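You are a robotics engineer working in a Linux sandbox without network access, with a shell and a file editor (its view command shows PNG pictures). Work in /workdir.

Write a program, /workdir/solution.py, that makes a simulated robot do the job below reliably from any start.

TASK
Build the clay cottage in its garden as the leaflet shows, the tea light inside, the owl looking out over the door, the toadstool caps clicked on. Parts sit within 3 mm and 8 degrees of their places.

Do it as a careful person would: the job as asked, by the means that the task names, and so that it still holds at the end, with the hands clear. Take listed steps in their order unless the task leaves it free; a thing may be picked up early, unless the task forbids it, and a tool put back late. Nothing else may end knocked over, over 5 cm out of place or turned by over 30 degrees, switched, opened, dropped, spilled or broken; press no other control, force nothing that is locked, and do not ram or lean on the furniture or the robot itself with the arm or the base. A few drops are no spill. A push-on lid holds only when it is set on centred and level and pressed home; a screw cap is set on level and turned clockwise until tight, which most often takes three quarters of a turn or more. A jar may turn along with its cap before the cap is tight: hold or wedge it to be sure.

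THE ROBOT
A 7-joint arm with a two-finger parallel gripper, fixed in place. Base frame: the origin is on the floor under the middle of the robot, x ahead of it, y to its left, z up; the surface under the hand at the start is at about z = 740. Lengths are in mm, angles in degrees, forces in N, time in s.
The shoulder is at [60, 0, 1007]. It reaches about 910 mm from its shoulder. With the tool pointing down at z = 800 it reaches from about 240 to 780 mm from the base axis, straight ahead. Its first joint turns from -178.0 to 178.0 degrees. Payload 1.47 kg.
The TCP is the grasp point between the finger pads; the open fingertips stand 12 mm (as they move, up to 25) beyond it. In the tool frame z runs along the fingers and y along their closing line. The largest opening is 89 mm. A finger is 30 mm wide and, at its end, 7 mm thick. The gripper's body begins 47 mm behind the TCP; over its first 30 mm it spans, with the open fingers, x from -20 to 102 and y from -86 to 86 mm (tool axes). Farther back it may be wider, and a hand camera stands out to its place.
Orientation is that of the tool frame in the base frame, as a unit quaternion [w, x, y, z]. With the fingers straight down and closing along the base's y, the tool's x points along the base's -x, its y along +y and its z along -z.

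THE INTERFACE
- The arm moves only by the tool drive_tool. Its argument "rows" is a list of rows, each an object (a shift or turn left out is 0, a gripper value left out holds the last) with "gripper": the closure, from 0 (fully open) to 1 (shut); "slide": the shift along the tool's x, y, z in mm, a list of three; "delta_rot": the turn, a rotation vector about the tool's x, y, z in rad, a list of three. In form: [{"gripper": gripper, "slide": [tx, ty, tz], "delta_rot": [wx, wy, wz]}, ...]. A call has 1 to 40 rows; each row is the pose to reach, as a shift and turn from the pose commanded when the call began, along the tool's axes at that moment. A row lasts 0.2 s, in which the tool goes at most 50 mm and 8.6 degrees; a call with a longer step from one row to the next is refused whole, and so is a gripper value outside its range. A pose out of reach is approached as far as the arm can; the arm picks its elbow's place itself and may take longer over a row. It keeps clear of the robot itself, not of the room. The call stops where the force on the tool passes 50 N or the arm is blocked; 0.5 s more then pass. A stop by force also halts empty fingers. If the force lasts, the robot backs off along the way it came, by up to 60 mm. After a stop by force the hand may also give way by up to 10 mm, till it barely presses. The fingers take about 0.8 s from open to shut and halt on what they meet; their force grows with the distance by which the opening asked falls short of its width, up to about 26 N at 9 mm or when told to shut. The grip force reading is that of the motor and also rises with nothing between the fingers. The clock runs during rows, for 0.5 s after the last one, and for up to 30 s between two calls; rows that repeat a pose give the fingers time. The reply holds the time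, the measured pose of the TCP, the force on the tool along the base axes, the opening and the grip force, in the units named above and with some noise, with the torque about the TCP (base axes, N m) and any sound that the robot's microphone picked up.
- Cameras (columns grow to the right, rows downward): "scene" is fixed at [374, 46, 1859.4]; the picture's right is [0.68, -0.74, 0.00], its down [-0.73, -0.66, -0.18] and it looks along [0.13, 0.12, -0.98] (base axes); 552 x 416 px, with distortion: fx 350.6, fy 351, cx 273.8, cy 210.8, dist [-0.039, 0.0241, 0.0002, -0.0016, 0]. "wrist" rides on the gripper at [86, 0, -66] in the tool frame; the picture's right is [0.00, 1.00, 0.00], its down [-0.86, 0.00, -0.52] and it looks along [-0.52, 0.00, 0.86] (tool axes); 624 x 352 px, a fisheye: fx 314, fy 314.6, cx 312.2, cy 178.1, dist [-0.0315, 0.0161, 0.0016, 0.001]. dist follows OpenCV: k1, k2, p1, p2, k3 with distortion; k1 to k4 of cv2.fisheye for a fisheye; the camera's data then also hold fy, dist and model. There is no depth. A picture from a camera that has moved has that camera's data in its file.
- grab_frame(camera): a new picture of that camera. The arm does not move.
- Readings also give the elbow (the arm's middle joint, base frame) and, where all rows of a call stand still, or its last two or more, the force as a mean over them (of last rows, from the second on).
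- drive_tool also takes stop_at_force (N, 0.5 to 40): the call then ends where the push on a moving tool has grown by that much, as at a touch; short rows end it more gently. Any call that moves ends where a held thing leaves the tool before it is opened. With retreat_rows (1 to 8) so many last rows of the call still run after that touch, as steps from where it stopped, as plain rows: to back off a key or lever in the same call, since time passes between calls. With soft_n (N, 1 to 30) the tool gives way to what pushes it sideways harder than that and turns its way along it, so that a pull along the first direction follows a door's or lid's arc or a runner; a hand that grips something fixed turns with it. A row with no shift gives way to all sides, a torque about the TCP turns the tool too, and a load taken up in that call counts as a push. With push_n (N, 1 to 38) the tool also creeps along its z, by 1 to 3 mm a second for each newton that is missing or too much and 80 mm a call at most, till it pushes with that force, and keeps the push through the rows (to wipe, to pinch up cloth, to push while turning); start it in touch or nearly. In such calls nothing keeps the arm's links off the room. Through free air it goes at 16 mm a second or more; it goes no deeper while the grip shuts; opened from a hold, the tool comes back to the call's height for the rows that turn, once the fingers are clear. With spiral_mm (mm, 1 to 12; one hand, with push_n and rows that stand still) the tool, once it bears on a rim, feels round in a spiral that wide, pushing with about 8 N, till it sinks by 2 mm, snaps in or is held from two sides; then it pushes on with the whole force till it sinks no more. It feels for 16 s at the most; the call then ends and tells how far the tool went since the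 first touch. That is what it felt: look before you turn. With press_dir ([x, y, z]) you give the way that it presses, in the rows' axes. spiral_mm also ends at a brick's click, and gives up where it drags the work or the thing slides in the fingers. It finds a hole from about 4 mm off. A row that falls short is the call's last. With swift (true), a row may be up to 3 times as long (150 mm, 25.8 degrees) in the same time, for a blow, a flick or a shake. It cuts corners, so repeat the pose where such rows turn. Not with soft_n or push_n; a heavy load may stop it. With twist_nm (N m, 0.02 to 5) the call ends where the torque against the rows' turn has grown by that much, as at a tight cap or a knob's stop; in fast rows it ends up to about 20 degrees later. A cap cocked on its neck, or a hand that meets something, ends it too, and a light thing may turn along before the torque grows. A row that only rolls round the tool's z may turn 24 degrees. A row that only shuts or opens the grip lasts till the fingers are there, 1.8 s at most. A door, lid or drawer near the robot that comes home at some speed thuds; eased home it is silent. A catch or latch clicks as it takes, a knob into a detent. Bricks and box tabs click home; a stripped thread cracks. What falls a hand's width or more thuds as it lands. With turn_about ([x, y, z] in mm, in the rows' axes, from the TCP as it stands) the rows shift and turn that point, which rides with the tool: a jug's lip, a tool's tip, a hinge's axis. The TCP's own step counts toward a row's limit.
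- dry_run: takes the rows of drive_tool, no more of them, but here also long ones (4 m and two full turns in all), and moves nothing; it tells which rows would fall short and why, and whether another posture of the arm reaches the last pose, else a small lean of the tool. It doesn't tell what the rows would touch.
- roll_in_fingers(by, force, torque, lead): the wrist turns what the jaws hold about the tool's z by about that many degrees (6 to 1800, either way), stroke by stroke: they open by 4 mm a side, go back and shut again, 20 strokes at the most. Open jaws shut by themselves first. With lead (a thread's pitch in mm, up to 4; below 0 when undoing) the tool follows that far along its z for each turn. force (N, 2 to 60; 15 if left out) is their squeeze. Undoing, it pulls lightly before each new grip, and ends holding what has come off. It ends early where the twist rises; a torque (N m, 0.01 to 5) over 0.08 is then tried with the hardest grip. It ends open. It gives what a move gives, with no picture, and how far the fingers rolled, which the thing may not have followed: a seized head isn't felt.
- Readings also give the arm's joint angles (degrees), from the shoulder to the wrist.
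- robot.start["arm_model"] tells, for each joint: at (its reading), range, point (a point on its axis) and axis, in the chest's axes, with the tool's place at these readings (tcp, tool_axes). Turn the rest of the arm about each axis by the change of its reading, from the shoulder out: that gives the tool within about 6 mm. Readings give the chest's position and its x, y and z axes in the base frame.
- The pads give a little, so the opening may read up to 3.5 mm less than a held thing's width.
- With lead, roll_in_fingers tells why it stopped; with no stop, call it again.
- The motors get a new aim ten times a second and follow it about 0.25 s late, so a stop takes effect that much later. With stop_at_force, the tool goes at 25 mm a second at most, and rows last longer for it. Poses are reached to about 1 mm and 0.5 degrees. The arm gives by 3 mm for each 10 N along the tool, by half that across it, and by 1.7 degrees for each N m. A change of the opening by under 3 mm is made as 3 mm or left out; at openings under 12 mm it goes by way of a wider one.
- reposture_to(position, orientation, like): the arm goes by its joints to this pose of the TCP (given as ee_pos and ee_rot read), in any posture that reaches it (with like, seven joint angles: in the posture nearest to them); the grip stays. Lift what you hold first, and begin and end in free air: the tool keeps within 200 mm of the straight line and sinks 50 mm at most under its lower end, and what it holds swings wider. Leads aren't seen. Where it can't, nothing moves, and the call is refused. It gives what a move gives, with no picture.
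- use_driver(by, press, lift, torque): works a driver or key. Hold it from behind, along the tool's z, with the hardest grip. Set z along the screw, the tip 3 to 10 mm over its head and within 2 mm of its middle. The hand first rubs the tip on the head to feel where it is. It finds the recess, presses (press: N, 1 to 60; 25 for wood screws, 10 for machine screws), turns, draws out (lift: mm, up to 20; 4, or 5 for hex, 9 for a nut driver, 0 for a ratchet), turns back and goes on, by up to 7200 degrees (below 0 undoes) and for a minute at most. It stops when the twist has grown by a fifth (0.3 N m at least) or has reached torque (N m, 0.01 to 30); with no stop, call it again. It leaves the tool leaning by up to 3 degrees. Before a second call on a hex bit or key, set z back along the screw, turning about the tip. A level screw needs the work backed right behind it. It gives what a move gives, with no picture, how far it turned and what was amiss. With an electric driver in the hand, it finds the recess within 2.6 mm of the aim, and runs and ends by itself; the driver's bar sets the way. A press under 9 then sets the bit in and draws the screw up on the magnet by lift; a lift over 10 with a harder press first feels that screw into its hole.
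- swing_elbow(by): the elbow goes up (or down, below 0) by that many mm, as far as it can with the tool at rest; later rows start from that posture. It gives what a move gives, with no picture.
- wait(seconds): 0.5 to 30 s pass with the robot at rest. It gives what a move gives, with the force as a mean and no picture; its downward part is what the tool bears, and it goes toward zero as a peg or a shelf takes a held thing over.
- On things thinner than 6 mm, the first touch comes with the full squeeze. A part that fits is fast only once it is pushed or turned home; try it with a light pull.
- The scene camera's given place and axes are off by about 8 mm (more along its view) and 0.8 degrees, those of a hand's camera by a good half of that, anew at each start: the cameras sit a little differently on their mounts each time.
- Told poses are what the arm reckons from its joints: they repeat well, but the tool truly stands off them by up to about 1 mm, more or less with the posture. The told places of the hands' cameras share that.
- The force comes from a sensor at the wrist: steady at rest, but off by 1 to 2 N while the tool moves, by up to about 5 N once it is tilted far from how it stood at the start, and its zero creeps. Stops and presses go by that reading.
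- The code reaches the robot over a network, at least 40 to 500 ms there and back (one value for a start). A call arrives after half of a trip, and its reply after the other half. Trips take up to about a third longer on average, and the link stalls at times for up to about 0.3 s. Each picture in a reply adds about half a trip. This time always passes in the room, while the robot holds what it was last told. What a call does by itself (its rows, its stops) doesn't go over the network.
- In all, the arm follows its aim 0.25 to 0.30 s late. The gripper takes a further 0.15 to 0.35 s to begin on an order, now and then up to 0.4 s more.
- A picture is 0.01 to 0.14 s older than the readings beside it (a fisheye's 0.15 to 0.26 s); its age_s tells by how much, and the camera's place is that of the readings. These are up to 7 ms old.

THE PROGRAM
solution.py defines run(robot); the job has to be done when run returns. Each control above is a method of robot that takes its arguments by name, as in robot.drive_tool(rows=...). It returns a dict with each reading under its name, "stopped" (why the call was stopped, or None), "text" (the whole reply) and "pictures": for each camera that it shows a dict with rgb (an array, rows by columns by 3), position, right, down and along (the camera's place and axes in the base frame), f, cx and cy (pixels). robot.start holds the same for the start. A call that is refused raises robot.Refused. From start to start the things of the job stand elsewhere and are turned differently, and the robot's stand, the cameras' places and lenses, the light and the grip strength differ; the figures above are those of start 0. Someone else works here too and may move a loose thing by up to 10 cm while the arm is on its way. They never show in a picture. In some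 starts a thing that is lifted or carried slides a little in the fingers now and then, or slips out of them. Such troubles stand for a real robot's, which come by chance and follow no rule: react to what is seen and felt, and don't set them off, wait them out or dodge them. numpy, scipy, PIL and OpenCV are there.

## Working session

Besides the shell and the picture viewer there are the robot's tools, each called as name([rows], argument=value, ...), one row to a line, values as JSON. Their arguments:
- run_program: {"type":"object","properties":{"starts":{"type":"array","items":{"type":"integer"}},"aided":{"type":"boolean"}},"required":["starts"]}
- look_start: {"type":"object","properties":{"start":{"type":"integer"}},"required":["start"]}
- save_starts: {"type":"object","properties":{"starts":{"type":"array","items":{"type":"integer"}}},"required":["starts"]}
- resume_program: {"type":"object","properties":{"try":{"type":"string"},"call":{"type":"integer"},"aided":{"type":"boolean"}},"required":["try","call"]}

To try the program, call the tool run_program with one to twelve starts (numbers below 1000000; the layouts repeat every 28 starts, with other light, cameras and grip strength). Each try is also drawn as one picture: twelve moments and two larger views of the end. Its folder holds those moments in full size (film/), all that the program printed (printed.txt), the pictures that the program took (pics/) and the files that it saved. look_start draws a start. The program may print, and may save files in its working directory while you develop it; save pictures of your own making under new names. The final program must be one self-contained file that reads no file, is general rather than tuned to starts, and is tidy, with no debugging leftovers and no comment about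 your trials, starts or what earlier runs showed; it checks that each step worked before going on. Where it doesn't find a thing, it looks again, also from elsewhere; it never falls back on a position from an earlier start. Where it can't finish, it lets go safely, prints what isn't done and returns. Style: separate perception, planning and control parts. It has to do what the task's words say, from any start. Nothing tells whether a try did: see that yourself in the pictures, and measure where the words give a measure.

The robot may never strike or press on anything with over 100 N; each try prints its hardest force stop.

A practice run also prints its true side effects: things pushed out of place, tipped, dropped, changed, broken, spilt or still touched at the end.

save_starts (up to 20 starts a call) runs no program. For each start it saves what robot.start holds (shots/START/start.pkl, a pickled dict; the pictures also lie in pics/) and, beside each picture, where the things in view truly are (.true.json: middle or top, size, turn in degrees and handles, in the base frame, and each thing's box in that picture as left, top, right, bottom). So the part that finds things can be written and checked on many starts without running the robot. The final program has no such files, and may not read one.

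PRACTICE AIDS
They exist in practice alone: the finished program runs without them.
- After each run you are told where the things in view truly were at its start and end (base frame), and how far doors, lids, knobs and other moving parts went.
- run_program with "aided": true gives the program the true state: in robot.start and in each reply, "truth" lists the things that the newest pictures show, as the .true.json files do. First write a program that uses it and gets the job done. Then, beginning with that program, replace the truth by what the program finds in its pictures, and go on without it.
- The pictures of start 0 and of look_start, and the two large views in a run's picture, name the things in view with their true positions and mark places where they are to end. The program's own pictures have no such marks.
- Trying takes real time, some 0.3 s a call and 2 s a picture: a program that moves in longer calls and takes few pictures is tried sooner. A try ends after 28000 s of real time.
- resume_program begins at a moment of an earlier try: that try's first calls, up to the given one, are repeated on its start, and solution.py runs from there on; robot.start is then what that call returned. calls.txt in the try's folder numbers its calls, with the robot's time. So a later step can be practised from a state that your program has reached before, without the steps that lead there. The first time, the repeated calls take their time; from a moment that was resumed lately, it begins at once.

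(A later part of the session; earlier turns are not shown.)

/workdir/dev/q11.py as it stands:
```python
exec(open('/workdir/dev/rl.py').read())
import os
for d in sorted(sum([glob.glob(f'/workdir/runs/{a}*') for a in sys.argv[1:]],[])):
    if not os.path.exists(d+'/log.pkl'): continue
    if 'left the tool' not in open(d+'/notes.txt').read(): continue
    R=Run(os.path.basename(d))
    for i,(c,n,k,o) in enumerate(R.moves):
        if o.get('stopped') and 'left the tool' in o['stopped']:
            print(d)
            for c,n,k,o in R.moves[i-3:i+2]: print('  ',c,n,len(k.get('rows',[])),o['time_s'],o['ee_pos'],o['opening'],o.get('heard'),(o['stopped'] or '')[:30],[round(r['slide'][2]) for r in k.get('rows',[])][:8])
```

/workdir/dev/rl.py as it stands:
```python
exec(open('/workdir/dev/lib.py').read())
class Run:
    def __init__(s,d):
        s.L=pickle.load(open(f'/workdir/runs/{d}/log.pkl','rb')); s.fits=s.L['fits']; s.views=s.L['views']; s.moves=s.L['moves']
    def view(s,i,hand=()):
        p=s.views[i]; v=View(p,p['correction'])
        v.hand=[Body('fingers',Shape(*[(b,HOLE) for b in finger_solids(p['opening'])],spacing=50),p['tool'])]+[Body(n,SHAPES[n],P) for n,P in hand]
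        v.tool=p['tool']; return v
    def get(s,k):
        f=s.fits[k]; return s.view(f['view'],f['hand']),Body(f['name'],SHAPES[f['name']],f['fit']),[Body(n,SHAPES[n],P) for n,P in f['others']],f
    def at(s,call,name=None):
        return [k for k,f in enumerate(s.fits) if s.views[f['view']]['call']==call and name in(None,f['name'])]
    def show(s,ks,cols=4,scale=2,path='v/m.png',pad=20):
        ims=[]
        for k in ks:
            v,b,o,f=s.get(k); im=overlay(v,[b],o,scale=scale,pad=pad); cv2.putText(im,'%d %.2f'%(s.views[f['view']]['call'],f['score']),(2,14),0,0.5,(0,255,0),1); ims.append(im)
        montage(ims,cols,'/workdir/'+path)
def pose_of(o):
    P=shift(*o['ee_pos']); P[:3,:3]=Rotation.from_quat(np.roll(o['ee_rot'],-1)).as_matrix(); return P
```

run_program(starts=[140,141,142,143,144,145,146,147,148,149], aided=true)

```text
start 140: the program ran to its end; ended at 914 s after 415 calls; force stops 0; side effects: none; picture: runs/026_start140/film.png
truly, at the start (base frame, mm): garden plate middle [498.0, 326.0, 780.0], turned 26.0 degrees; electric tea light middle [602.0, 162.0, 758.0], turned -57.0 degrees; cottage door middle [246.0, 338.0, 773.0], turned -41.0 degrees; doorway gable middle [349.0, 458.0, 802.0], turned -41.0 degrees; cottage side wall middle [279.0, 377.0, 782.0], turned -41.0 degrees; window gable middle [383.0, 497.0, 802.0], turned -41.0 degrees; cottage side wall middle [313.0, 417.0, 782.0], turned -41.0 degrees; cottage roof middle [810.0, 111.0, 783.0], turned 22.0 degrees; chimney middle [547.0, -36.0, 759.0], turned 55.0 degrees; chimney pot middle [787.0, -15.0, 748.0], turned 135.0 degrees; little owl middle [646.0, 118.0, 759.0], turned 44.0 degrees; large fir tier middle [227.0, 505.0, 750.0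], turned 134.0 degrees; medium fir tier middle [259.0, 627.0, 750.0], turned -105.0 degrees; small fir tier middle [404.0, 584.0, 757.0], turned 67.0 degrees; picket fence middle [655.0, -106.0, 759.0], turned -159.0 degrees; picket fence middle [514.0, 80.0, 759.0], turned 165.0 degrees
truly, at the end (base frame, mm): garden plate middle [498.0, 326.0, 780.0], turned 26.0 degrees; cottage door middle [468.0, 292.0, 771.0], turned -154.0 degrees; doorway gable middle [467.0, 294.0, 800.0], turned 26.0 degrees; cottage roof middle [450.0, 330.0, 841.0], turned 26.0 degrees; chimney middle [434.0, 363.0, 894.0], turned 115.0 degrees; chimney pot middle [435.0, 363.0, 913.0], turned 172.0 degrees; little owl middle [466.0, 298.0, 894.0], turned 26.0 degrees; large fir tier middle [545.0, 395.0, 780.0], turned 87.0 degrees; medium fir tier middle [545.0, 396.0, 800.0], turned -133.0 degrees; small fir tier middle [546.0, 396.0, 827.0], turned 40.0 degrees; picket fence middle [479.0, 234.0, 763.0], turned -154.0 degrees; picket fence middle [556.0, 271.0, 763.0], turned 26.0 degrees; toadstool cap middle [555.0, 329.0, 781.0], turned -100.0 degrees; toadstool cap middle [591.0, 355.0, 781.0], turned -106.0 degrees; slab holder middle [313.0, 416.0, 747.0], turned -41.0 degrees
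The cottage and its garden are built.

start 141: the program ran to its end; ended at 1402 s after 510 calls; force stops 1, the hardest at 50 N; side effects: none; picture: runs/026_start141/film.png
truly, at the start (base frame, mm): garden plate middle [410.0, 351.0, 780.0], turned -44.0 degrees; electric tea light middle [604.0, 355.0, 758.0], turned 139.0 degrees; cottage door middle [194.0, 536.0, 773.0], turned -63.0 degrees; doorway gable middle [334.0, 609.0, 802.0], turned -63.0 degrees; cottage side wall middle [240.0, 560.0, 782.0], turned -63.0 degrees; window gable middle [380.0, 633.0, 802.0], turned -63.0 degrees; cottage side wall middle [286.0, 584.0, 782.0], turned -63.0 degrees; cottage roof middle [674.0, 41.0, 783.0], turned -31.0 degrees; chimney middle [654.0, 276.0, 759.0], turned 113.0 degrees; chimney pot middle [251.0, 283.0, 748.0], turned -88.0 degrees; little owl middle [658.0, 201.0, 759.0], turned 3.0 degrees; large fir tier middle [48.0, 585.0, 750.0], turned -61.0 degrees; medium fir tier middle [205.0, 350.0, 750.0], turned -139.0 degrees; small fir tier middle [85.0, 489.0, 757.0], turned -33.0 degrees; picket fence middle [565.0, 75.0, 759.0], turned -140.0 degrees; picket fence middle [643.0, -87.0, 759.0], turned -71.0 degrees
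truly, at the end (base frame, mm): garden plate middle [411.0, 349.0, 780.0], turned -43.0 degrees; cottage door middle [367.0, 364.0, 771.0], turned -43.0 degrees; doorway gable middle [369.0, 365.0, 800.0], turned -43.0 degrees; cottage roof middle [397.0, 395.0, 841.0], turned -43.0 degrees; chimney middle [423.0, 421.0, 894.0], turned 137.0 degrees; chimney pot middle [423.0, 422.0, 913.0], turned -129.0 degrees; little owl middle [373.0, 369.0, 894.0], turned -43.0 degrees; large fir tier middle [492.0, 330.0, 780.0], turned 154.0 degrees; medium fir tier middle [492.0, 330.0, 800.0], turned -179.0 degrees; small fir tier middle [492.0, 330.0, 827.0], turned -102.0 degrees; picket fence middle [380.0, 275.0, 763.0], turned 137.0 degrees; picket fence middle [317.0, 334.0, 763.0], turned 137.0 degrees; toadstool cap middle [434.0, 297.0, 781.0], turned 19.0 degrees; toadstool cap middle [471.0, 273.0, 781.0], turned 120.0 degrees
side wall: the arm was stopped (stopped in row 4: the held thing left the tool; the commanded pose is now the measured one)
large tier: the arm was stopped (stopped in row 5: the held thing left the tool; the commanded pose is now the measured one)
The cottage and its garden are built.

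start 142: the program ran to its end; ended at 1054 s after 435 calls; force stops 0; side effects: none; picture: runs/026_start142/film.png
truly, at the start (base frame, mm): garden plate middle [410.0, 308.0, 780.0], turned -55.0 degrees; electric tea light middle [553.0, 146.0, 758.0], turned 102.0 degrees; cottage door middle [230.0, 406.0, 773.0], turned -32.0 degrees; doorway gable middle [313.0, 541.0, 802.0], turned -32.0 degrees; cottage side wall middle [257.0, 450.0, 782.0], turned -32.0 degrees; window gable middle [341.0, 585.0, 802.0], turned -32.0 degrees; cottage side wall middle [285.0, 494.0, 782.0], turned -32.0 degrees; cottage roof middle [671.0, 340.0, 783.0], turned -46.0 degrees; chimney middle [488.0, 127.0, 759.0], turned -156.0 degrees; chimney pot middle [747.0, 238.0, 748.0], turned -104.0 degrees; little owl middle [546.0, 8.0, 759.0], turned -160.0 degrees; large fir tier middle [464.0, 599.0, 750.0], turned 34.0 degrees; medium fir tier middle [148.0, 539.0, 750.0], turned -172.0 degrees; small fir tier middle [513.0, 513.0, 757.0], turned -102.0 degrees; picket fence middle [653.0, 129.0, 759.0], turned 9.0 degrees; picket fence middle [545.0, 73.0, 759.0], turned 135.0 degrees
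truly, at the end (base frame, mm): garden plate middle [410.0, 308.0, 780.0], turned -55.0 degrees; cottage roof middle [407.0, 357.0, 841.0], turned -55.0 degrees; chimney middle [436.0, 377.0, 894.0], turned -145.0 degrees; chimney pot middle [437.0, 376.0, 913.0], turned -77.0 degrees; little owl middle [378.0, 336.0, 894.0], turned -55.0 degrees; large fir tier middle [486.0, 273.0, 780.0], turned 174.0 degrees; medium fir tier middle [486.0, 273.0, 800.0], turned 146.0 degrees; small fir tier middle [486.0, 273.0, 827.0], turned -74.0 degrees; picket fence middle [317.0, 314.0, 763.0], turned 124.0 degrees; picket fence middle [366.0, 243.0, 763.0], turned 125.0 degrees; toadstool cap middle [422.0, 253.0, 781.0], turned -109.0 degrees; toadstool cap middle [453.0, 221.0, 781.0], turned 65.0 degrees; slab holder middle [285.0, 494.0, 747.0], turned -32.0 degrees
The cottage and its garden are built.

start 143: the program ran to its end; ended at 976 s after 416 calls; force stops 0; side effects: none; picture: runs/026_start143/film.png
truly, at the start (base frame, mm): garden plate middle [546.0, 345.0, 780.0], turned -162.0 degrees; electric tea light middle [587.0, 65.0, 758.0], turned 13.0 degrees; cottage door middle [264.0, 397.0, 773.0], turned -49.0 degrees; doorway gable middle [383.0, 502.0, 802.0], turned -49.0 degrees; cottage side wall middle [303.0, 432.0, 782.0], turned -49.0 degrees; window gable middle [422.0, 537.0, 802.0], turned -49.0 degrees; cottage side wall middle [342.0, 466.0, 782.0], turned -49.0 degrees; cottage roof middle [793.0, 206.0, 783.0], turned -130.0 degrees; chimney middle [629.0, 8.0, 759.0], turned -147.0 degrees; chimney pot middle [708.0, 128.0, 748.0], turned -4.0 degrees; little owl middle [661.0, 74.0, 759.0], turned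 -27.0 degrees; large fir tier middle [179.0, 392.0, 750.0], turned 133.0 degrees; medium fir tier middle [206.0, 568.0, 750.0], turned 13.0 degrees; small fir tier middle [314.0, 593.0, 757.0], turned -156.0 degrees; picket fence middle [497.0, 44.0, 759.0], turned -151.0 degrees; picket fence middle [628.0, -76.0, 759.0], turned 19.0 degrees
truly, at the end (base frame, mm): garden plate middle [546.0, 345.0, 780.0], turned -162.0 degrees; doorway gable middle [581.0, 373.0, 800.0], turned -162.0 degrees; window gable middle [606.0, 299.0, 800.0], turned 18.0 degrees; cottage side wall middle [555.0, 323.0, 780.0], turned -71.0 degrees; cottage roof middle [593.0, 337.0, 841.0], turned 19.0 degrees; chimney middle [605.0, 303.0, 894.0], turned -161.0 degrees; chimney pot middle [605.0, 303.0, 913.0], turned 22.0 degrees; little owl middle [581.0, 370.0, 894.0], turned -161.0 degrees; large fir tier middle [490.0, 283.0, 780.0], turned -116.0 degrees; medium fir tier middle [491.0, 283.0, 800.0], turned 12.0 degrees; small fir tier middle [491.0, 283.0, 827.0], turned -145.0 degrees; picket fence middle [496.0, 407.0, 763.0], turned 19.0 degrees; picket fence middle [577.0, 434.0, 763.0], turned -162.0 degrees; toadstool cap middle [490.0, 350.0, 781.0], turned -73.0 degrees; toadstool cap middle [450.0, 328.0, 781.0], turned -102.0 degrees; slab holder middle [342.0, 466.0, 747.0], turned -49.0 degrees
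The cottage and its garden are built.

start 144: the program ran to its end; ended at 1056 s after 416 calls; force stops 0; side effects: none; picture: runs/026_start144/film.png
truly, at the start (base frame, mm): garden plate middle [592.0, 328.0, 780.0], turned 48.0 degrees; electric tea light middle [635.0, -4.0, 758.0], turned 66.0 degrees; cottage door middle [299.0, 301.0, 773.0], turned -45.0 degrees; doorway gable middle [411.0, 414.0, 802.0], turned -45.0 degrees; cottage side wall middle [336.0, 338.0, 782.0], turned -45.0 degrees; window gable middle [448.0, 451.0, 802.0], turned -45.0 degrees; cottage side wall middle [372.0, 375.0, 782.0], turned -45.0 degrees; cottage roof middle [761.0, 146.0, 783.0], turned -48.0 degrees; chimney middle [825.0, 218.0, 759.0], turned -106.0 degrees; chimney pot middle [680.0, 198.0, 748.0], turned 169.0 degrees; little owl middle [726.0, 270.0, 759.0], turned -68.0 degrees; large fir tier middle [401.0, 208.0, 750.0], turned 13.0 degrees; medium fir tier middle [380.0, 534.0, 750.0], turned -168.0 degrees; small fir tier middle [191.0, 428.0, 757.0], turned 13.0 degrees; picket fence middle [493.0, 175.0, 759.0], turned 7.0 degrees; picket fence middle [879.0, 157.0, 759.0], turned 140.0 degrees
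truly, at the end (base frame, mm): garden plate middle [592.0, 328.0, 780.0], turned 48.0 degrees; cottage door middle [577.0, 285.0, 771.0], turned -132.0 degrees; doorway gable middle [576.0, 286.0, 800.0], turned 48.0 degrees; cottage roof middle [547.0, 313.0, 841.0], turned -132.0 degrees; chimney middle [520.0, 337.0, 894.0], turned -42.0 degrees; chimney pot middle [521.0, 336.0, 913.0], turned 178.0 degrees; little owl middle [573.0, 289.0, 894.0], turned 51.0 degrees; large fir tier middle [609.0, 410.0, 780.0], turned 61.0 degrees; medium fir tier middle [610.0, 409.0, 800.0], turned 163.0 degrees; small fir tier middle [609.0, 409.0, 827.0], turned -13.0 degrees; picket fence middle [609.0, 235.0, 763.0], turned 48.0 degrees; picket fence middle [666.0, 299.0, 763.0], turned -132.0 degrees; toadstool cap middle [643.0, 352.0, 781.0], turned 18.0 degrees; toadstool cap middle [667.0, 390.0, 781.0], turned -111.0 degrees; slab holder middle [372.0, 375.0, 747.0], turned -45.0 degrees
The cottage and its garden are built.

start 145: the program ran to its end; ended at 1012 s after 417 calls; force stops 0; side effects: none; picture: runs/026_start145/film.png
truly, at the start (base frame, mm): garden plate middle [451.0, 349.0, 780.0], turned -42.0 degrees; electric tea light middle [340.0, 254.0, 758.0], turned -22.0 degrees; cottage door middle [272.0, 437.0, 773.0], turned -42.0 degrees; doorway gable middle [378.0, 555.0, 802.0], turned -42.0 degrees; cottage side wall middle [307.0, 476.0, 782.0], turned -42.0 degrees; window gable middle [412.0, 594.0, 802.0], turned -42.0 degrees; cottage side wall middle [341.0, 515.0, 782.0], turned -42.0 degrees; cottage roof middle [695.0, 283.0, 783.0], turned -153.0 degrees; chimney middle [707.0, 47.0, 759.0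], turned -37.0 degrees; chimney pot middle [544.0, 193.0, 748.0], turned -71.0 degrees; little owl middle [755.0, 183.0, 759.0], turned -116.0 degrees; large fir tier middle [127.0, 560.0, 750.0], turned 98.0 degrees; medium fir tier middle [205.0, 516.0, 750.0], turned -55.0 degrees; small fir tier middle [531.0, 514.0, 757.0], turned -72.0 degrees; picket fence middle [625.0, 199.0, 759.0], turned -63.0 degrees; picket fence middle [896.0, 196.0, 759.0], turned -163.0 degrees
truly, at the end (base frame, mm): garden plate middle [452.0, 350.0, 780.0], turned -42.0 degrees; cottage door middle [408.0, 365.0, 771.0], turned 138.0 degrees; doorway gable middle [410.0, 366.0, 800.0], turned -42.0 degrees; cottage roof middle [437.0, 396.0, 841.0], turned -42.0 degrees; chimney middle [461.0, 423.0, 894.0], turned 48.0 degrees; chimney pot middle [462.0, 423.0, 913.0], turned -37.0 degrees; little owl middle [413.0, 370.0, 894.0], turned -40.0 degrees; large fir tier middle [534.0, 333.0, 780.0], turned -34.0 degrees; medium fir tier middle [533.0, 333.0, 800.0], turned -97.0 degrees; small fir tier middle [533.0, 333.0, 827.0], turned -71.0 degrees; picket fence middle [358.0, 333.0, 763.0], turned 139.0 degrees; picket fence middle [423.0, 276.0, 763.0], turned -42.0 degrees; toadstool cap middle [476.0, 299.0, 781.0], turned -79.0 degrees; toadstool cap middle [514.0, 275.0, 781.0], turned 19.0 degrees
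The cottage and its garden are built.

start 146: the program ran to its end; ended at 1144 s after 440 calls; force stops 0; side effects: none; picture: runs/026_start146/film.png
truly, at the start (base frame, mm): garden plate middle [468.0, 374.0, 780.0], turned -50.0 degrees; electric tea light middle [638.0, 125.0, 758.0], turned 119.0 degrees; cottage door middle [227.0, 414.0, 773.0], turned -36.0 degrees; doorway gable middle [321.0, 541.0, 802.0], turned -36.0 degrees; cottage side wall middle [258.0, 456.0, 782.0], turned -36.0 degrees; window gable middle [351.0, 583.0, 802.0], turned -36.0 degrees; cottage side wall middle [288.0, 498.0, 782.0], turned -36.0 degrees; cottage roof middle [761.0, 307.0, 783.0], turned -59.0 degrees; chimney middle [430.0, 198.0, 759.0], turned -46.0 degrees; chimney pot middle [864.0, 192.0, 748.0], turned 14.0 degrees; little owl middle [794.0, 37.0, 759.0], turned -42.0 degrees; large fir tier middle [319.0, 774.0, 750.0], turned -61.0 degrees; medium fir tier middle [245.0, 660.0, 750.0], turned 81.0 degrees; small fir tier middle [139.0, 526.0, 757.0], turned -125.0 degrees; picket fence middle [580.0, 205.0, 759.0], turned -51.0 degrees; picket fence middle [627.0, 22.0, 759.0], turned 91.0 degrees
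truly, at the end (base frame, mm): garden plate middle [468.0, 374.0, 780.0], turned -50.0 degrees; cottage door middle [427.0, 395.0, 771.0], turned -50.0 degrees; doorway gable middle [429.0, 396.0, 800.0], turned -50.0 degrees; cottage roof middle [460.0, 422.0, 841.0], turned -50.0 degrees; chimney middle [488.0, 444.0, 894.0], turned -50.0 degrees; chimney pot middle [489.0, 444.0, 913.0], turned 40.0 degrees; little owl middle [433.0, 399.0, 894.0], turned -51.0 degrees; large fir tier middle [547.0, 345.0, 780.0], turned -21.0 degrees; medium fir tier middle [546.0, 346.0, 800.0], turned 48.0 degrees; small fir tier middle [547.0, 346.0, 827.0], turned -165.0 degrees; picket fence middle [429.0, 305.0, 763.0], turned -50.0 degrees; picket fence middle [374.0, 371.0, 763.0], turned -50.0 degrees; toadstool cap middle [484.0, 320.0, 781.0], turned 78.0 degrees; toadstool cap middle [518.0, 291.0, 781.0], turned -68.0 degrees; slab holder middle [288.0, 497.0, 747.0], turned -36.0 degrees
The cottage and its garden are built.

start 147: the program ran to its end; ended at 1027 s after 446 calls; force stops 0; side effects: none; picture: runs/026_start147/film.png
truly, at the start (base frame, mm): garden plate middle [478.0, 277.0, 780.0], turned -153.0 degrees; electric tea light middle [397.0, 61.0, 758.0], turned -124.0 degrees; cottage door middle [199.0, 263.0, 773.0], turned -38.0 degrees; doorway gable middle [295.0, 388.0, 802.0], turned -38.0 degrees; cottage side wall middle [230.0, 304.0, 782.0], turned -38.0 degrees; window gable middle [327.0, 430.0, 802.0], turned -38.0 degrees; cottage side wall middle [262.0, 345.0, 782.0], turned -38.0 degrees; cottage roof middle [714.0, 171.0, 783.0], turned -65.0 degrees; chimney middle [782.0, -99.0, 759.0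], turned -14.0 degrees; chimney pot middle [333.0, 95.0, 748.0], turned 43.0 degrees; little owl middle [654.0, -139.0, 759.0], turned 100.0 degrees; large fir tier middle [94.0, 452.0, 750.0], turned -165.0 degrees; medium fir tier middle [334.0, 674.0, 750.0], turned 83.0 degrees; small fir tier middle [425.0, 547.0, 757.0], turned 76.0 degrees; picket fence middle [514.0, -23.0, 759.0], turned -52.0 degrees; picket fence middle [583.0, 50.0, 759.0], turned 71.0 degrees
truly, at the end (base frame, mm): garden plate middle [479.0, 277.0, 780.0], turned -153.0 degrees; cottage door middle [508.0, 313.0, 771.0], turned -153.0 degrees; doorway gable middle [509.0, 311.0, 800.0], turned -153.0 degrees; window gable middle [545.0, 240.0, 800.0], turned 27.0 degrees; cottage roof middle [527.0, 275.0, 841.0], turned 27.0 degrees; chimney middle [544.0, 244.0, 894.0], turned 27.0 degrees; chimney pot middle [544.0, 244.0, 913.0], turned 51.0 degrees; little owl middle [512.0, 307.0, 894.0], turned -153.0 degrees; large fir tier middle [434.0, 208.0, 780.0], turned -79.0 degrees; medium fir tier middle [434.0, 208.0, 800.0], turned 2.0 degrees; small fir tier middle [434.0, 208.0, 827.0], turned 85.0 degrees; picket fence middle [421.0, 331.0, 763.0], turned 27.0 degrees; picket fence middle [497.0, 370.0, 763.0], turned -153.0 degrees; toadstool cap middle [422.0, 274.0, 781.0], turned 180.0 degrees; toadstool cap middle [387.0, 246.0, 781.0], turned 75.0 degrees; slab holder middle [262.0, 345.0, 747.0], turned -38.0 degrees
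The cottage and its garden are built.

start 148: the program ran to its end; ended at 1477 s after 589 calls; force stops 0; side effects: none; picture: runs/026_start148/film.png
truly, at the start (base frame, mm): garden plate middle [491.0, 506.0, 780.0], turned 114.0 degrees; electric tea light middle [405.0, 349.0, 758.0], turned 11.0 degrees; cottage door middle [137.0, 483.0, 773.0], turned -46.0 degrees; doorway gable middle [251.0, 594.0, 802.0], turned -46.0 degrees; cottage side wall middle [175.0, 520.0, 782.0], turned -46.0 degrees; window gable middle [288.0, 630.0, 802.0], turned -46.0 degrees; cottage side wall middle [212.0, 556.0, 782.0], turned -46.0 degrees; cottage roof middle [621.0, 257.0, 783.0], turned -18.0 degrees; chimney middle [731.0, 66.0, 759.0], turned 38.0 degrees; chimney pot middle [660.0, 394.0, 748.0], turned -78.0 degrees; little owl middle [368.0, 294.0, 759.0], turned -19.0 degrees; large fir tier middle [330.0, 716.0, 750.0], turned 179.0 degrees; medium fir tier middle [62.0, 645.0, 750.0], turned 49.0 degrees; small fir tier middle [314.0, 430.0, 757.0], turned -62.0 degrees; picket fence middle [746.0, 322.0, 759.0], turned -46.0 degrees; picket fence middle [478.0, 204.0, 759.0], turned -51.0 degrees
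truly, at the end (base frame, mm): garden plate middle [492.0, 508.0, 780.0], turned 113.0 degrees; window gable middle [450.0, 444.0, 800.0], turned -67.0 degrees; cottage roof middle [486.0, 460.0, 841.0], turned -67.0 degrees; chimney middle [453.0, 446.0, 894.0], turned 24.0 degrees; chimney pot middle [452.0, 447.0, 913.0], turned -61.0 degrees; little owl middle [519.0, 475.0, 894.0], turned 107.0 degrees; large fir tier middle [425.0, 558.0, 780.0], turned -119.0 degrees; medium fir tier middle [424.0, 558.0, 800.0], turned 9.0 degrees; small fir tier middle [425.0, 558.0, 827.0], turned -80.0 degrees; picket fence middle [746.0, 322.0, 759.0], turned -46.0 degrees; picket fence middle [478.0, 204.0, 759.0], turned -51.0 degrees; toadstool cap middle [466.0, 601.0, 782.0], turned -48.0 degrees; toadstool cap middle [491.0, 564.0, 781.0], turned -132.0 degrees; slab holder middle [212.0, 556.0, 747.0], turned -46.0 degrees
tea light: the tea light is not where it was
cap: it does not click
cap: it does not click
cap: it does not click
cap: it does not click
cap: it does not click
cap: it does not click
Stopped: the cap could not be put in its place. Not done: cap, fence, fence.

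start 149: the program ran to its end; ended at 1105 s after 453 calls; force stops 0; side effects: none; picture: runs/026_start149/film.png
truly, at the start (base frame, mm): garden plate middle [435.0, 321.0, 780.0], turned -45.0 degrees; electric tea light middle [349.0, 211.0, 758.0], turned 25.0 degrees; cottage door middle [292.0, 444.0, 773.0], turned -39.0 degrees; doorway gable middle [392.0, 567.0, 802.0], turned -39.0 degrees; cottage side wall middle [324.0, 484.0, 782.0], turned -39.0 degrees; window gable middle [425.0, 607.0, 802.0], turned -39.0 degrees; cottage side wall middle [357.0, 524.0, 782.0], turned -39.0 degrees; cottage roof middle [619.0, 379.0, 783.0], turned 43.0 degrees; chimney middle [605.0, 11.0, 759.0], turned -4.0 degrees; chimney pot middle [428.0, 115.0, 748.0], turned -166.0 degrees; little owl middle [825.0, 97.0, 759.0], turned 107.0 degrees; large fir tier middle [163.0, 390.0, 750.0], turned 154.0 degrees; medium fir tier middle [189.0, 692.0, 750.0], turned -5.0 degrees; small fir tier middle [277.0, 623.0, 757.0], turned 156.0 degrees; picket fence middle [398.0, 151.0, 759.0], turned 24.0 degrees; picket fence middle [728.0, 112.0, 759.0], turned 102.0 degrees
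truly, at the end (base frame, mm): garden plate middle [436.0, 321.0, 780.0], turned -45.0 degrees; cottage door middle [393.0, 338.0, 771.0], turned -45.0 degrees; doorway gable middle [395.0, 340.0, 800.0], turned -45.0 degrees; cottage roof middle [424.0, 368.0, 841.0], turned 135.0 degrees; chimney middle [449.0, 393.0, 894.0], turned 45.0 degrees; chimney pot middle [450.0, 393.0, 913.0], turned -78.0 degrees; little owl middle [399.0, 344.0, 894.0], turned -44.0 degrees; large fir tier middle [516.0, 300.0, 780.0], turned 18.0 degrees; medium fir tier middle [516.0, 300.0, 800.0], turned -53.0 degrees; small fir tier middle [516.0, 299.0, 827.0], turned 137.0 degrees; picket fence middle [343.0, 310.0, 763.0], turned -45.0 degrees; picket fence middle [403.0, 249.0, 763.0], turned 135.0 degrees; toadstool cap middle [493.0, 243.0, 781.0], turned 11.0 degrees; toadstool cap middle [457.0, 269.0, 781.0], turned -146.0 degrees
The cottage and its garden are built.
```

```bash
cd /workdir && python3 dev/sm.py 026; echo; awk '/== owl/{f=1} /== chimney 0|== chimney [0-9]/{f=0} f' runs/026_start148/notes.txt | cut -c1-130; awk '/== cap/{c++} c>=1' runs/026_start148/notes.txt | grep -v stock | cut -c1-130 | head -48
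```

```text
026_start140 probes 1,1,1,1,2,1,1,1,1,1,1,1,1,1,1,1,1 p26 p14  cpu 54 s
     [41] : CLOSER fence 0.63
     TRUTH ['cap unseen', 'cap unseen']
026_start141 probes 1,1,1,11,9,0,1,4,1,1,1,0,1,1,1,1,1,1,1 S121? S123? S128? S154? S156 S158 g0.0 S167 p14! p26  cpu 68 s
     [117] window gab: gauge 3.1 APPLIED
     [184] side wall : TROUBLE the arm was stopped (stopped in row 4: the held thing left the tool; the commanded pose is now the mea
     [248] roof 0.1 w: gauge 5.1 APPLIED
     [322] large tier: TROUBLE the arm was stopped (stopped in row 5: the held thing left the tool; the commanded pose is now the mea
     TRUTH ['chimney [ 2.6  0.4 -0.3] yaw 0 tilt 0', 'chimney pot [2.6 1.4 0.2] yaw 0 tilt 0', 'cap unseen', 'cap unseen']
026_start142 probes 1,1,1,2,1,1,1,1,1,1,1,1,1,1,1,2,1 p26 p14  cpu 56 s
     [335] cap 1.2 w : NOT SEEN SEATED
     TRUTH ['cap unseen', 'cap unseen']
026_start143 probes 1,1,1,1,1,1,4,1,1,1,1,1,1,1,1,1,1 p26 p26  cpu 54 s
     [186] roof 4.4 w: gauge 4.9 APPLIED
     TRUTH ['cap not there']
026_start144 probes 1,1,1,1,1,1,1,1,1,1,1,1,1,1,1,1,1 p26 p26  cpu 55 s
     TRUTH ['cap unseen', 'cap unseen']
026_start145 probes 1,1,1,1,1,1,1,1,1,1,1,1,1,1,1,1,1 p38 p26  cpu 53 s
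     TRUTH ok
026_start146 probes 1,1,1,1,1,1,1,1,1,1,1,1,1,1,1,1,1 p26 p26  cpu 57 s
     [338] cap 1.9 w : NOT SEEN SEATED
     TRUTH ['cap unseen', 'cap unseen']
026_start147 probes 1,2,1,4,1,1,1,2,2,1,1,1,2,1,1,2,1 g0.5 p26 p26  cpu 53 s
     [345] cap 3.9 w : NOT SEEN SEATED
     TRUTH ['cap unseen', 'cap unseen']
026_start148 probes 0,1,1,1,1,1,4,1,1,1,1,1,1,1,1,1 p26  cpu 87 s
     [52] tea light : TROUBLE the tea light is not where it was
     [201] side wall : gauge 5.7 APPLIED
     [416] cap 2.1 w : TROUBLE it does not click
     [450] cap 2.1 w : TROUBLE it does not click
     [484] cap 2.1 w : TROUBLE it does not click
     [519] cap 2.1 w : TROUBLE it does not click
     [553] cap 2.1 w : TROUBLE it does not click
     [587] cap 2.1 w : TROUBLE it does not click
     TRUTH ['owl [-0.5 -0.  -1.3] yaw -6 tilt 0', 'cap unseen', 'cap unseen', 'fence not there', 'fence not there']
026_start149 probes 1,1,1,4,4,1,1,2,1,1,1,1,1,1,1,2,1 p26 p14  cpu 60 s
     [118] window gab: gauge 7.5 APPLIED
     [147] side wall : gauge 8.7 APPLIED
     [349] cap 1.5 w : NOT SEEN SEATED
     TRUTH ok

[229] == owl 1.3 w 21.4 lean 0 tip 0  [1.3]
[232]   fit owl [ 0.34 -0.98  0.    0.   -0.   -1.79] 0.61 230
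[235]   fit owl [-0.17  0.14  0.03 -0.   -0.   -0.02] 0.53 265
[237] gripped 21.6 21.4 [-0.38 -0.54  0.28  0.01  0.   -0.11]
[241]   fit plate [-0.17  0.45 -0.02  0.   -0.   -0.09] 0.99 430
[241]   fit roof [-0.11 -0.37  0.01  0.    0.    0.02] 0.83 459
[243] lower 3.0 [-0.07  0.12  0.4  -0.01 -0.01 -0.  ] 
[248]   fit plate [ 0.25 -0.1  -0.02  0.   -0.    0.02] 1.0 377
[248]   fit owl [-0.02  0.15  0.   -0.   -0.   -0.01] 0.39 236
[356] == cap 2.7 w 30 lean 0 tip 0  [2.8, 2.7]
[360]   fit cap [ 0.68  0.52 -0.01  0.   -0.   -0.  ] 0.89 76
[363]   fit cap [ 0.2  -0.23  0.03  0.    0.   -0.  ] 0.84 82
[365] gripped 30.0 30 [ 0.72 -0.56  0.39  0.02 -0.11  0.13]
[370]   fit plate [-0.38 -0.16 -0.04  0.    0.   -0.08] 0.83 295
[372] lower 3.0 [ 1.02  0.16  1.74 -0.2   0.03 -0.13] 
[378]   fit plate [ 0.05 -0.2  -0.01  0.   -0.   -0.02] 0.87 330
[378]   fit cap [-0.36 -0.27  0.    0.   -0.    0.  ] 0.62 76
[382] press 14  [ 1.    0.18 -1.17  0.06  0.17  0.08] stopped in row 33: the force on the tool changed by as much as was asked; th
[384] heard snap
[384] press 26 snap [2.24 0.02 0.13 0.11 0.58 0.08] stopped in row 25: the force on the tool changed by as much as was asked; the 
[385] == cap 2.1 w 30 lean 8 tip 0  [2.1]
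[389]   fit cap [ 0.33  0.49 -0.    0.    0.    0.  ] 0.93 70
[392]   fit cap [-0.05  0.08 -0.02 -0.   -0.   -0.  ] 0.87 78
[394] gripped 29.1 30 [ 0.23 -0.05 -0.11  0.25 -0.06 -0.01]
[399]   fit plate [-0.32  0.26  0.07 -0.    0.    0.01] 0.89 667
[401] lower 3.0 [-0.15  0.1   1.67 -0.11  0.02 -0.18] 
[407]   fit plate [ 0.39  0.14 -0.05  0.   -0.    0.04] 0.9 639
[407]   fit cap [-0.29  0.05  0.   -0.   -0.   -0.  ] 0.65 78
[411] press 14  [ 0.68  0.18 -0.91  0.04  0.01  0.13] stopped in row 30: the force on the tool changed by as much as was asked; th
[413] press 26  [ 1.31 -0.51 -1.02  0.1   0.42 -0.02] stopped in row 25: the force on the tool changed by as much as was asked; th
[415] press 38  [ 1.7  -0.36 -0.36  0.14  0.83 -0.02] None
[416] TROUBLE it does not click
[442]   fit plate [-0.74  0.39 -0.04 -0.    0.    0.06] 0.98 513
[442]   fit cap [ 0.23  0.04 -0.   -0.    0.    0.  ] 1.0 64
[445] press 14  [ 1.13 -0.2  -0.86  0.01  0.13 -0.15] stopped in row 33: the force on the tool changed by as much as was asked; th
[447] press 26  [ 1.11 -0.06 -0.86 -0.11  0.59 -0.05] stopped in row 25: the force on the tool changed by as much as was asked; th
[449] press 38  [ 1.67  0.1  -0.38  0.    0.64 -0.15] None
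[450] TROUBLE it does not click
[476]   fit plate [-0.61 -0.1  -0.   -0.    0.    0.01] 0.98 429
[476]   fit cap [ 0.03  0.04 -0.   -0.    0.   -0.  ] 1.0 64
[479] press 14  [ 1.01  0.09 -0.9  -0.09 -0.18 -0.02] stopped in row 32: the force on the tool changed by as much as was asked; th
[481] press 26  [ 1.78  0.14 -0.79 -0.15  0.17 -0.02] stopped in row 25: the force on the tool changed by as much as was asked; th
[483] press 38  [ 1.72  0.36 -0.09 -0.2   0.53 -0.03] None
[484] TROUBLE it does not click
[510]   fit plate [-0.39  0.24 -0.   -0.    0.    0.  ] 0.9 382
[510]   fit cap [ 0.    0.23  0.   -0.    0.    0.  ] 1.0 64
[514] press 14  [ 0.9  -0.08 -0.6  -0.17  0.44  0.12] stopped in row 32: the force on the tool changed by as much as was asked; th
[516] press 26  [ 0.98  0.5  -0.79 -0.07  0.24  0.13] stopped in row 25: the force on the tool changed by as much as was asked; th
[518] press 38  [ 1.98  0.45 -0.15  0.03  0.54  0.13] None
[519] TROUBLE it does not click
[545]   fit plate [-0.47  0.12 -0.02 -0.    0.    0.03] 0.92 546
[545]   fit cap [ 0.06 -0.07 -0.    0.    0.    0.  ] 1.0 64
[548] press 14  [ 1.08 -0.04 -0.71  0.01  0.41  0.  ] stopped in row 32: the force on the tool changed by as much as was asked; th
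[550] press 26  [ 1.69  0.13 -0.63  0.07  0.05 -0.1 ] stopped in row 25: the force on the tool changed by as much as was asked; th
[552] press 38  [ 1.5  -0.03 -0.15 -0.03  0.25 -0.1 ] None
[553] TROUBLE it does not click
[579]   fit plate [-0.47  0.09 -0.02 -0.    0.    0.1 ] 0.9 455
```

```bash
cd /workdir && python3 dev/q11.py 026; grep -h -A3 -B2 spiral runs/026_start14[0-9]/notes.txt | grep -E 'spiral|lower|gauge' | cut -c1-120 | head -60
```

```text
/workdir/runs/026_start141
   181 drive_tool 11 581.2 [285.9, 582.9, 826.1] 23.2 None  [0, 0, 3, 6, 9, 11, 14, 17]
   182 drive_tool 2 583.1 [286.0, 583.0, 826.3] 9.2 None  [0, 0]
   183 drive_tool 9 585.8 [285.8, 582.7, 838.4] 8.8 None  [-1, -2, -5, -7, -10, -11, -12, -12]
   184 drive_tool 8 587.7 [286.1, 582.9, 912.1] 0.0 None stopped in row 4: the held thi [-9, -28, -56, -84, -103, -112, -112, -112]
   185 drive_tool 2 589.0 [286.0, 582.8, 912.0] 0.0 None  [0, 0]
/workdir/runs/026_start141
   319 drive_tool 11 917.9 [48.7, 583.6, 763.4] 68.0 None  [0, 0, 3, 6, 9, 12, 15, 18]
   320 drive_tool 2 920.4 [48.5, 583.7, 763.7] 54.0 None  [0, 0]
   321 drive_tool 9 923.1 [48.6, 583.8, 775.4] 54.0 None  [-1, -2, -5, -7, -10, -11, -12, -12]
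   322 drive_tool 10 925.6 [48.4, 583.0, 868.0] 43.2 None stopped in row 5: the held thi [-10, -30, -59, -89, -119, -148, -168, -178]
   323 drive_tool 2 926.9 [48.3, 583.0, 868.2] 0.0 None  [0, 0]
[119] lower 3.0 [ 0.29 -0.27 12.28  0.06 -0.01 -0.24] 
[120] lower 9.0 [ 0.43 -0.9  11.31 -0.21  0.38 -0.16] 
[121] spiral [ 1.05 -0.47  7.4  -0.41  0.29  0.01] None
[122] lower 3.0 [-0.5   0.1   7.7  -0.37  0.18  0.  ] 
[123] spiral [ 1.63  0.95  6.89 -1.15 -0.48 -0.77] None
[124] lower 3.0 [-0.3   0.14  6.79 -1.08 -0.33 -0.67] 
[126] lower 3.0 [ 0.3  -0.39  6.58 -0.04 -0.05 -0.13] 
[127] lower 9.0 [-0.35 -0.61  6.68 -0.05 -0.05 -0.27] 
[128] spiral [ 2.47 -0.95  6.17  0.11 -0.27  0.74] None
[129] lower 3.0 [-1.26 -0.04  6.18 -0.07 -0.2   0.24] 
[131] lower 3.0 [-0.3  -0.15  6.19  0.12  0.14 -0.39] 
[152] lower 3.0 [-0.45  0.31 55.4   0.27 -0.01 -0.36] 
[153] lower 9.0 [-0.97 -0.14 54.81  0.41  0.31 -0.37] 
[154] spiral [-1.9   0.01 43.4   1.54  2.95  0.16] None
[155] lower 3.0 [ 0.42  0.28 43.31  1.69  3.    0.26] 
[156] spiral [-1.31  1.08 31.76  3.06  4.53 -1.06] stopped in row 3: it sank and bears again, or is held from two sides;
[157] lower 3.0 [-0.52 -0.43 32.28  3.11  4.64 -0.81] 
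[158] spiral [ 0.72  1.85  3.51  2.42  4.44 -0.17] stopped in row 3: it sank and bears again, or is held from two sides;
[159] lower 3.0 [-0.23  0.12  3.54  2.62  4.61 -0.07] 
[162] lower 3.0 [-1.51 -1.03 31.62  0.61  0.47 -0.01] 
[162] gauge 0.0 
[165] lower 3.0 [-1.58  0.21 24.01  0.2   0.4  -0.21] 
[166] lower 9.0 [-1.09  0.03 21.92  0.18  0.65 -0.21] 
[167] spiral [ 4.28 -0.05  0.32 -0.81 -2.03  0.79] stopped in row 3: it sank and bears again, or is held from two sides;
[168] lower 3.0 [-0.21  0.08  0.32 -0.81 -2.03  0.79] 
```

```bash
cd /workdir && python3 - <<'E'
exec(open('/workdir/dev/rl.py').read())
R=Run('026_start148')
for c,n,k,o in R.moves:
    if 381<=c<=385 or 410<=c<=416: print(c,n,o['time_s'],o['ee_pos'],o['force'],o['torque'],k.get('stop_at_force'),np.round(k['rows'][-1]['slide'],1),len(k['rows']),(o['stopped'] or '')[:20], o['joint angles'])
for c,n,k,o in R.moves:
    if c==415: print(o['text'])
for d in ['026_start145','019_start136']:
  R=Run(d)
  for c,n,k,o in R.moves:
    if k.get('stop_at_force',0)>20: print(d,c,o['ee_pos'],o['force'],k.get('stop_at_force'),np.round(k['rows'][-1]['slide'],1),len(k['rows']),(o['stopped'] or '')[:20],o.get('heard'))
E
awk '/== window/{f=1} /== roof/{f=0} f' runs/026_start141/notes.txt | grep -v stock | cut -c1-110 | head -22
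```

```text
381 drive_tool 932.4 [489.8, 561.5, 831.9] [-0.5, -0.3, 0.9] [0.05, -0.08, 0.03] None [ 3.7  0.1 62.8] 7  [51.9, 60.6, 1.5, 46.5, -1.4, 72.9, -1.0]
382 drive_tool 939.6 [490.8, 562.4, 814.8] [-0.5, -0.1, 2.5] [0.02, -0.09, 0.03] 14 [ 0.  0. 36.] 40 stopped in row 33: t [51.9, 61.9, 1.6, 47.0, -1.5, 71.1, -0.9]
383 drive_tool 941.4 [489.9, 561.3, 816.7] [-0.5, -0.4, 0.8] [0.06, -0.08, 0.03] None [-0.2 -0.  -2.8] 5  [51.9, 61.2, 1.6, 47.9, -1.5, 70.9, -0.9]
384 drive_tool 947.5 [491.4, 563.5, 813.5] [-1.5, -1.1, 3.4] [0.05, -0.06, 0.02] 26 [ 0.  -0.  21.9] 25 stopped in row 25: t [51.8, 61.4, 1.8, 48.3, -1.5, 69.8, -0.9]
385 drive_tool 949.6 [490.2, 562.1, 816.2] [-0.8, -0.4, 1.1] [0.06, -0.13, 0.03] None [-1.4 -0.  -4.1] 7  [51.7, 60.5, 1.8, 49.4, -1.6, 69.5, -0.9]
410 drive_tool 1006.2 [462.1, 595.9, 831.3] [-0.7, -0.3, 1.1] [0.03, -0.1, 0.02] None [-8.7  0.  61.8] 7  [58.0, 53.3, -3.5, 61.8, 3.1, 56.9, 0.6]
411 drive_tool 1013.0 [462.5, 596.0, 814.4] [-1.2, -0.7, 2.1] [-0.01, -0.12, 0.01] 14 [-5.   0.  35.6] 39 stopped in row 30: t [57.9, 54.6, -3.2, 62.4, 3.0, 55.1, 0.6]
412 drive_tool 1015.1 [462.4, 594.9, 816.3] [-0.9, -0.2, 1.2] [0.0, -0.13, 0.01] None [ 0.4 -0.  -3. ] 7  [57.9, 54.1, -3.2, 62.9, 3.0, 55.1, 0.6]
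413 drive_tool 1021.0 [462.3, 596.9, 814.6] [-2.0, -2.0, 4.8] [-0.06, -0.02, 0.02] 26 [-3.  -0.1 21.5] 25 stopped in row 25: t [57.9, 54.4, -3.1, 62.8, 2.8, 54.5, 0.7]
414 drive_tool 1022.8 [462.3, 596.6, 816.0] [-0.8, -0.3, 1.2] [0.02, -0.11, 0.02] None [ 0.1  0.1 -2.8] 5  [57.9, 54.1, -3.0, 63.1, 2.8, 54.5, 0.8]
415 drive_tool 1028.5 [462.7, 597.2, 814.0] [-8.8, -11.5, 24.7] [-0.33, 0.12, 0.01] 38 [-3.2  0.  21.1] 25  [57.8, 54.4, -2.9, 63.1, 2.7, 53.8, 0.8]
416 drive_tool 1030.7 [462.8, 597.3, 814.1] [-4.6, -5.3, 18.6] [-0.19, -0.04, 0.01] None [-0.3  0.  -4.4] 7  [57.7, 54.6, -2.8, 62.5, 2.7, 54.4, 0.7]
time_s: 1028.5
ee_pos: [462.7, 597.2, 814.0]
ee_rot: [-0.036, 0.888, 0.454, 0.068]
force: [-8.8, -11.5, 24.7]
torque: [-0.33, 0.12, 0.01]
opening: 0.0
grasp_force: 16.3
joint angles: [57.8, 54.4, -2.9, 63.1, 2.7, 53.8, 0.8]
elbow: [206.0, 226.1, 1134.9]
joints allow a turn about the tool's z of: [190.0, -190.0]
chest position: [-0.5, -0.7, 1007.1]
chest axes: [[1.0, 0.0, 0.0005], [0.0, 1.0, 0.0007], [-0.0005, -0.0007, 1.0]]
026_start145 338 [476.1, 299.2, 814.1] [-0.2, -0.5, 1.1] 26 [ 0.  -0.  21.9] 25 stopped in row 21: t None
026_start145 340 [475.3, 298.9, 813.5] [-12.2, -9.6, 32.5] 38 [ 0.1 -0.  21.8] 25  snap
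026_start145 369 [513.6, 276.6, 813.9] [-0.4, -0.6, 1.9] 26 [ 0.3 -0.  22. ] 25 stopped in row 22: t snap
019_start136 388 [518.0, 362.1, 814.8] [0.5, 0.1, 1.8] 26 [ 0.1  0.  21.9] 25 stopped in row 22: t None
019_start136 390 [517.3, 361.9, 813.6] [-9.9, -7.2, 28.0] 38 [ 0.2  0.  21.2] 25  snap
[99] == window gable 1.4 w 9 lean 8 tip 0  [1.4]
[102]   fit rack [ 0.17 -0.06  0.05 -0.    0.    0.03] 0.67 578
[102]   fit window gable [-0.22  0.33  0.   -0.01 -0.   -0.  ] 0.72 171
[105]   fit window gable [ 0.2  -0.04 -0.01  0.    0.   -0.  ] 0.77 172
[107] gripped 9.2 9 [-0.22  0.62  0.16 -0.05  0.06 -0.11]
[112]   fit plate [-0.12 -0.64 -0.07  0.   -0.   -0.06] 0.86 800
[114] lower 3.0 [ 0.03 -0.24 12.48 -0.14 -0.1  -0.12] 
[115] lower 9.0 [-0.26 -0.9  11.81 -0.36  0.44 -0.15] 
[117] lower 3.0 [ 0.34 -0.34 13.08  0.11 -0.12 -0.14] 
[117] gauge 3.1 APPLIED
[119] lower 3.0 [ 0.29 -0.27 12.28  0.06 -0.01 -0.24] 
[120] lower 9.0 [ 0.43 -0.9  11.31 -0.21  0.38 -0.16] 
[121] spiral [ 1.05 -0.47  7.4  -0.41  0.29  0.01] None
[122] lower 3.0 [-0.5   0.1   7.7  -0.37  0.18  0.  ] 
[123] spiral [ 1.63  0.95  6.89 -1.15 -0.48 -0.77] None
[124] lower 3.0 [-0.3   0.14  6.79 -1.08 -0.33 -0.67] 
[126] lower 3.0 [ 0.3  -0.39  6.58 -0.04 -0.05 -0.13] 
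[127] lower 9.0 [-0.35 -0.61  6.68 -0.05 -0.05 -0.27] 
[128] spiral [ 2.47 -0.95  6.17  0.11 -0.27  0.74] None
[129] lower 3.0 [-1.26 -0.04  6.18 -0.07 -0.2   0.24] 
[131] lower 3.0 [-0.3  -0.15  6.19  0.12  0.14 -0.39] 
[136]   fit plate [ 0.23  0.03  0.    0.   -0.   -0.07] 0.86 891
```

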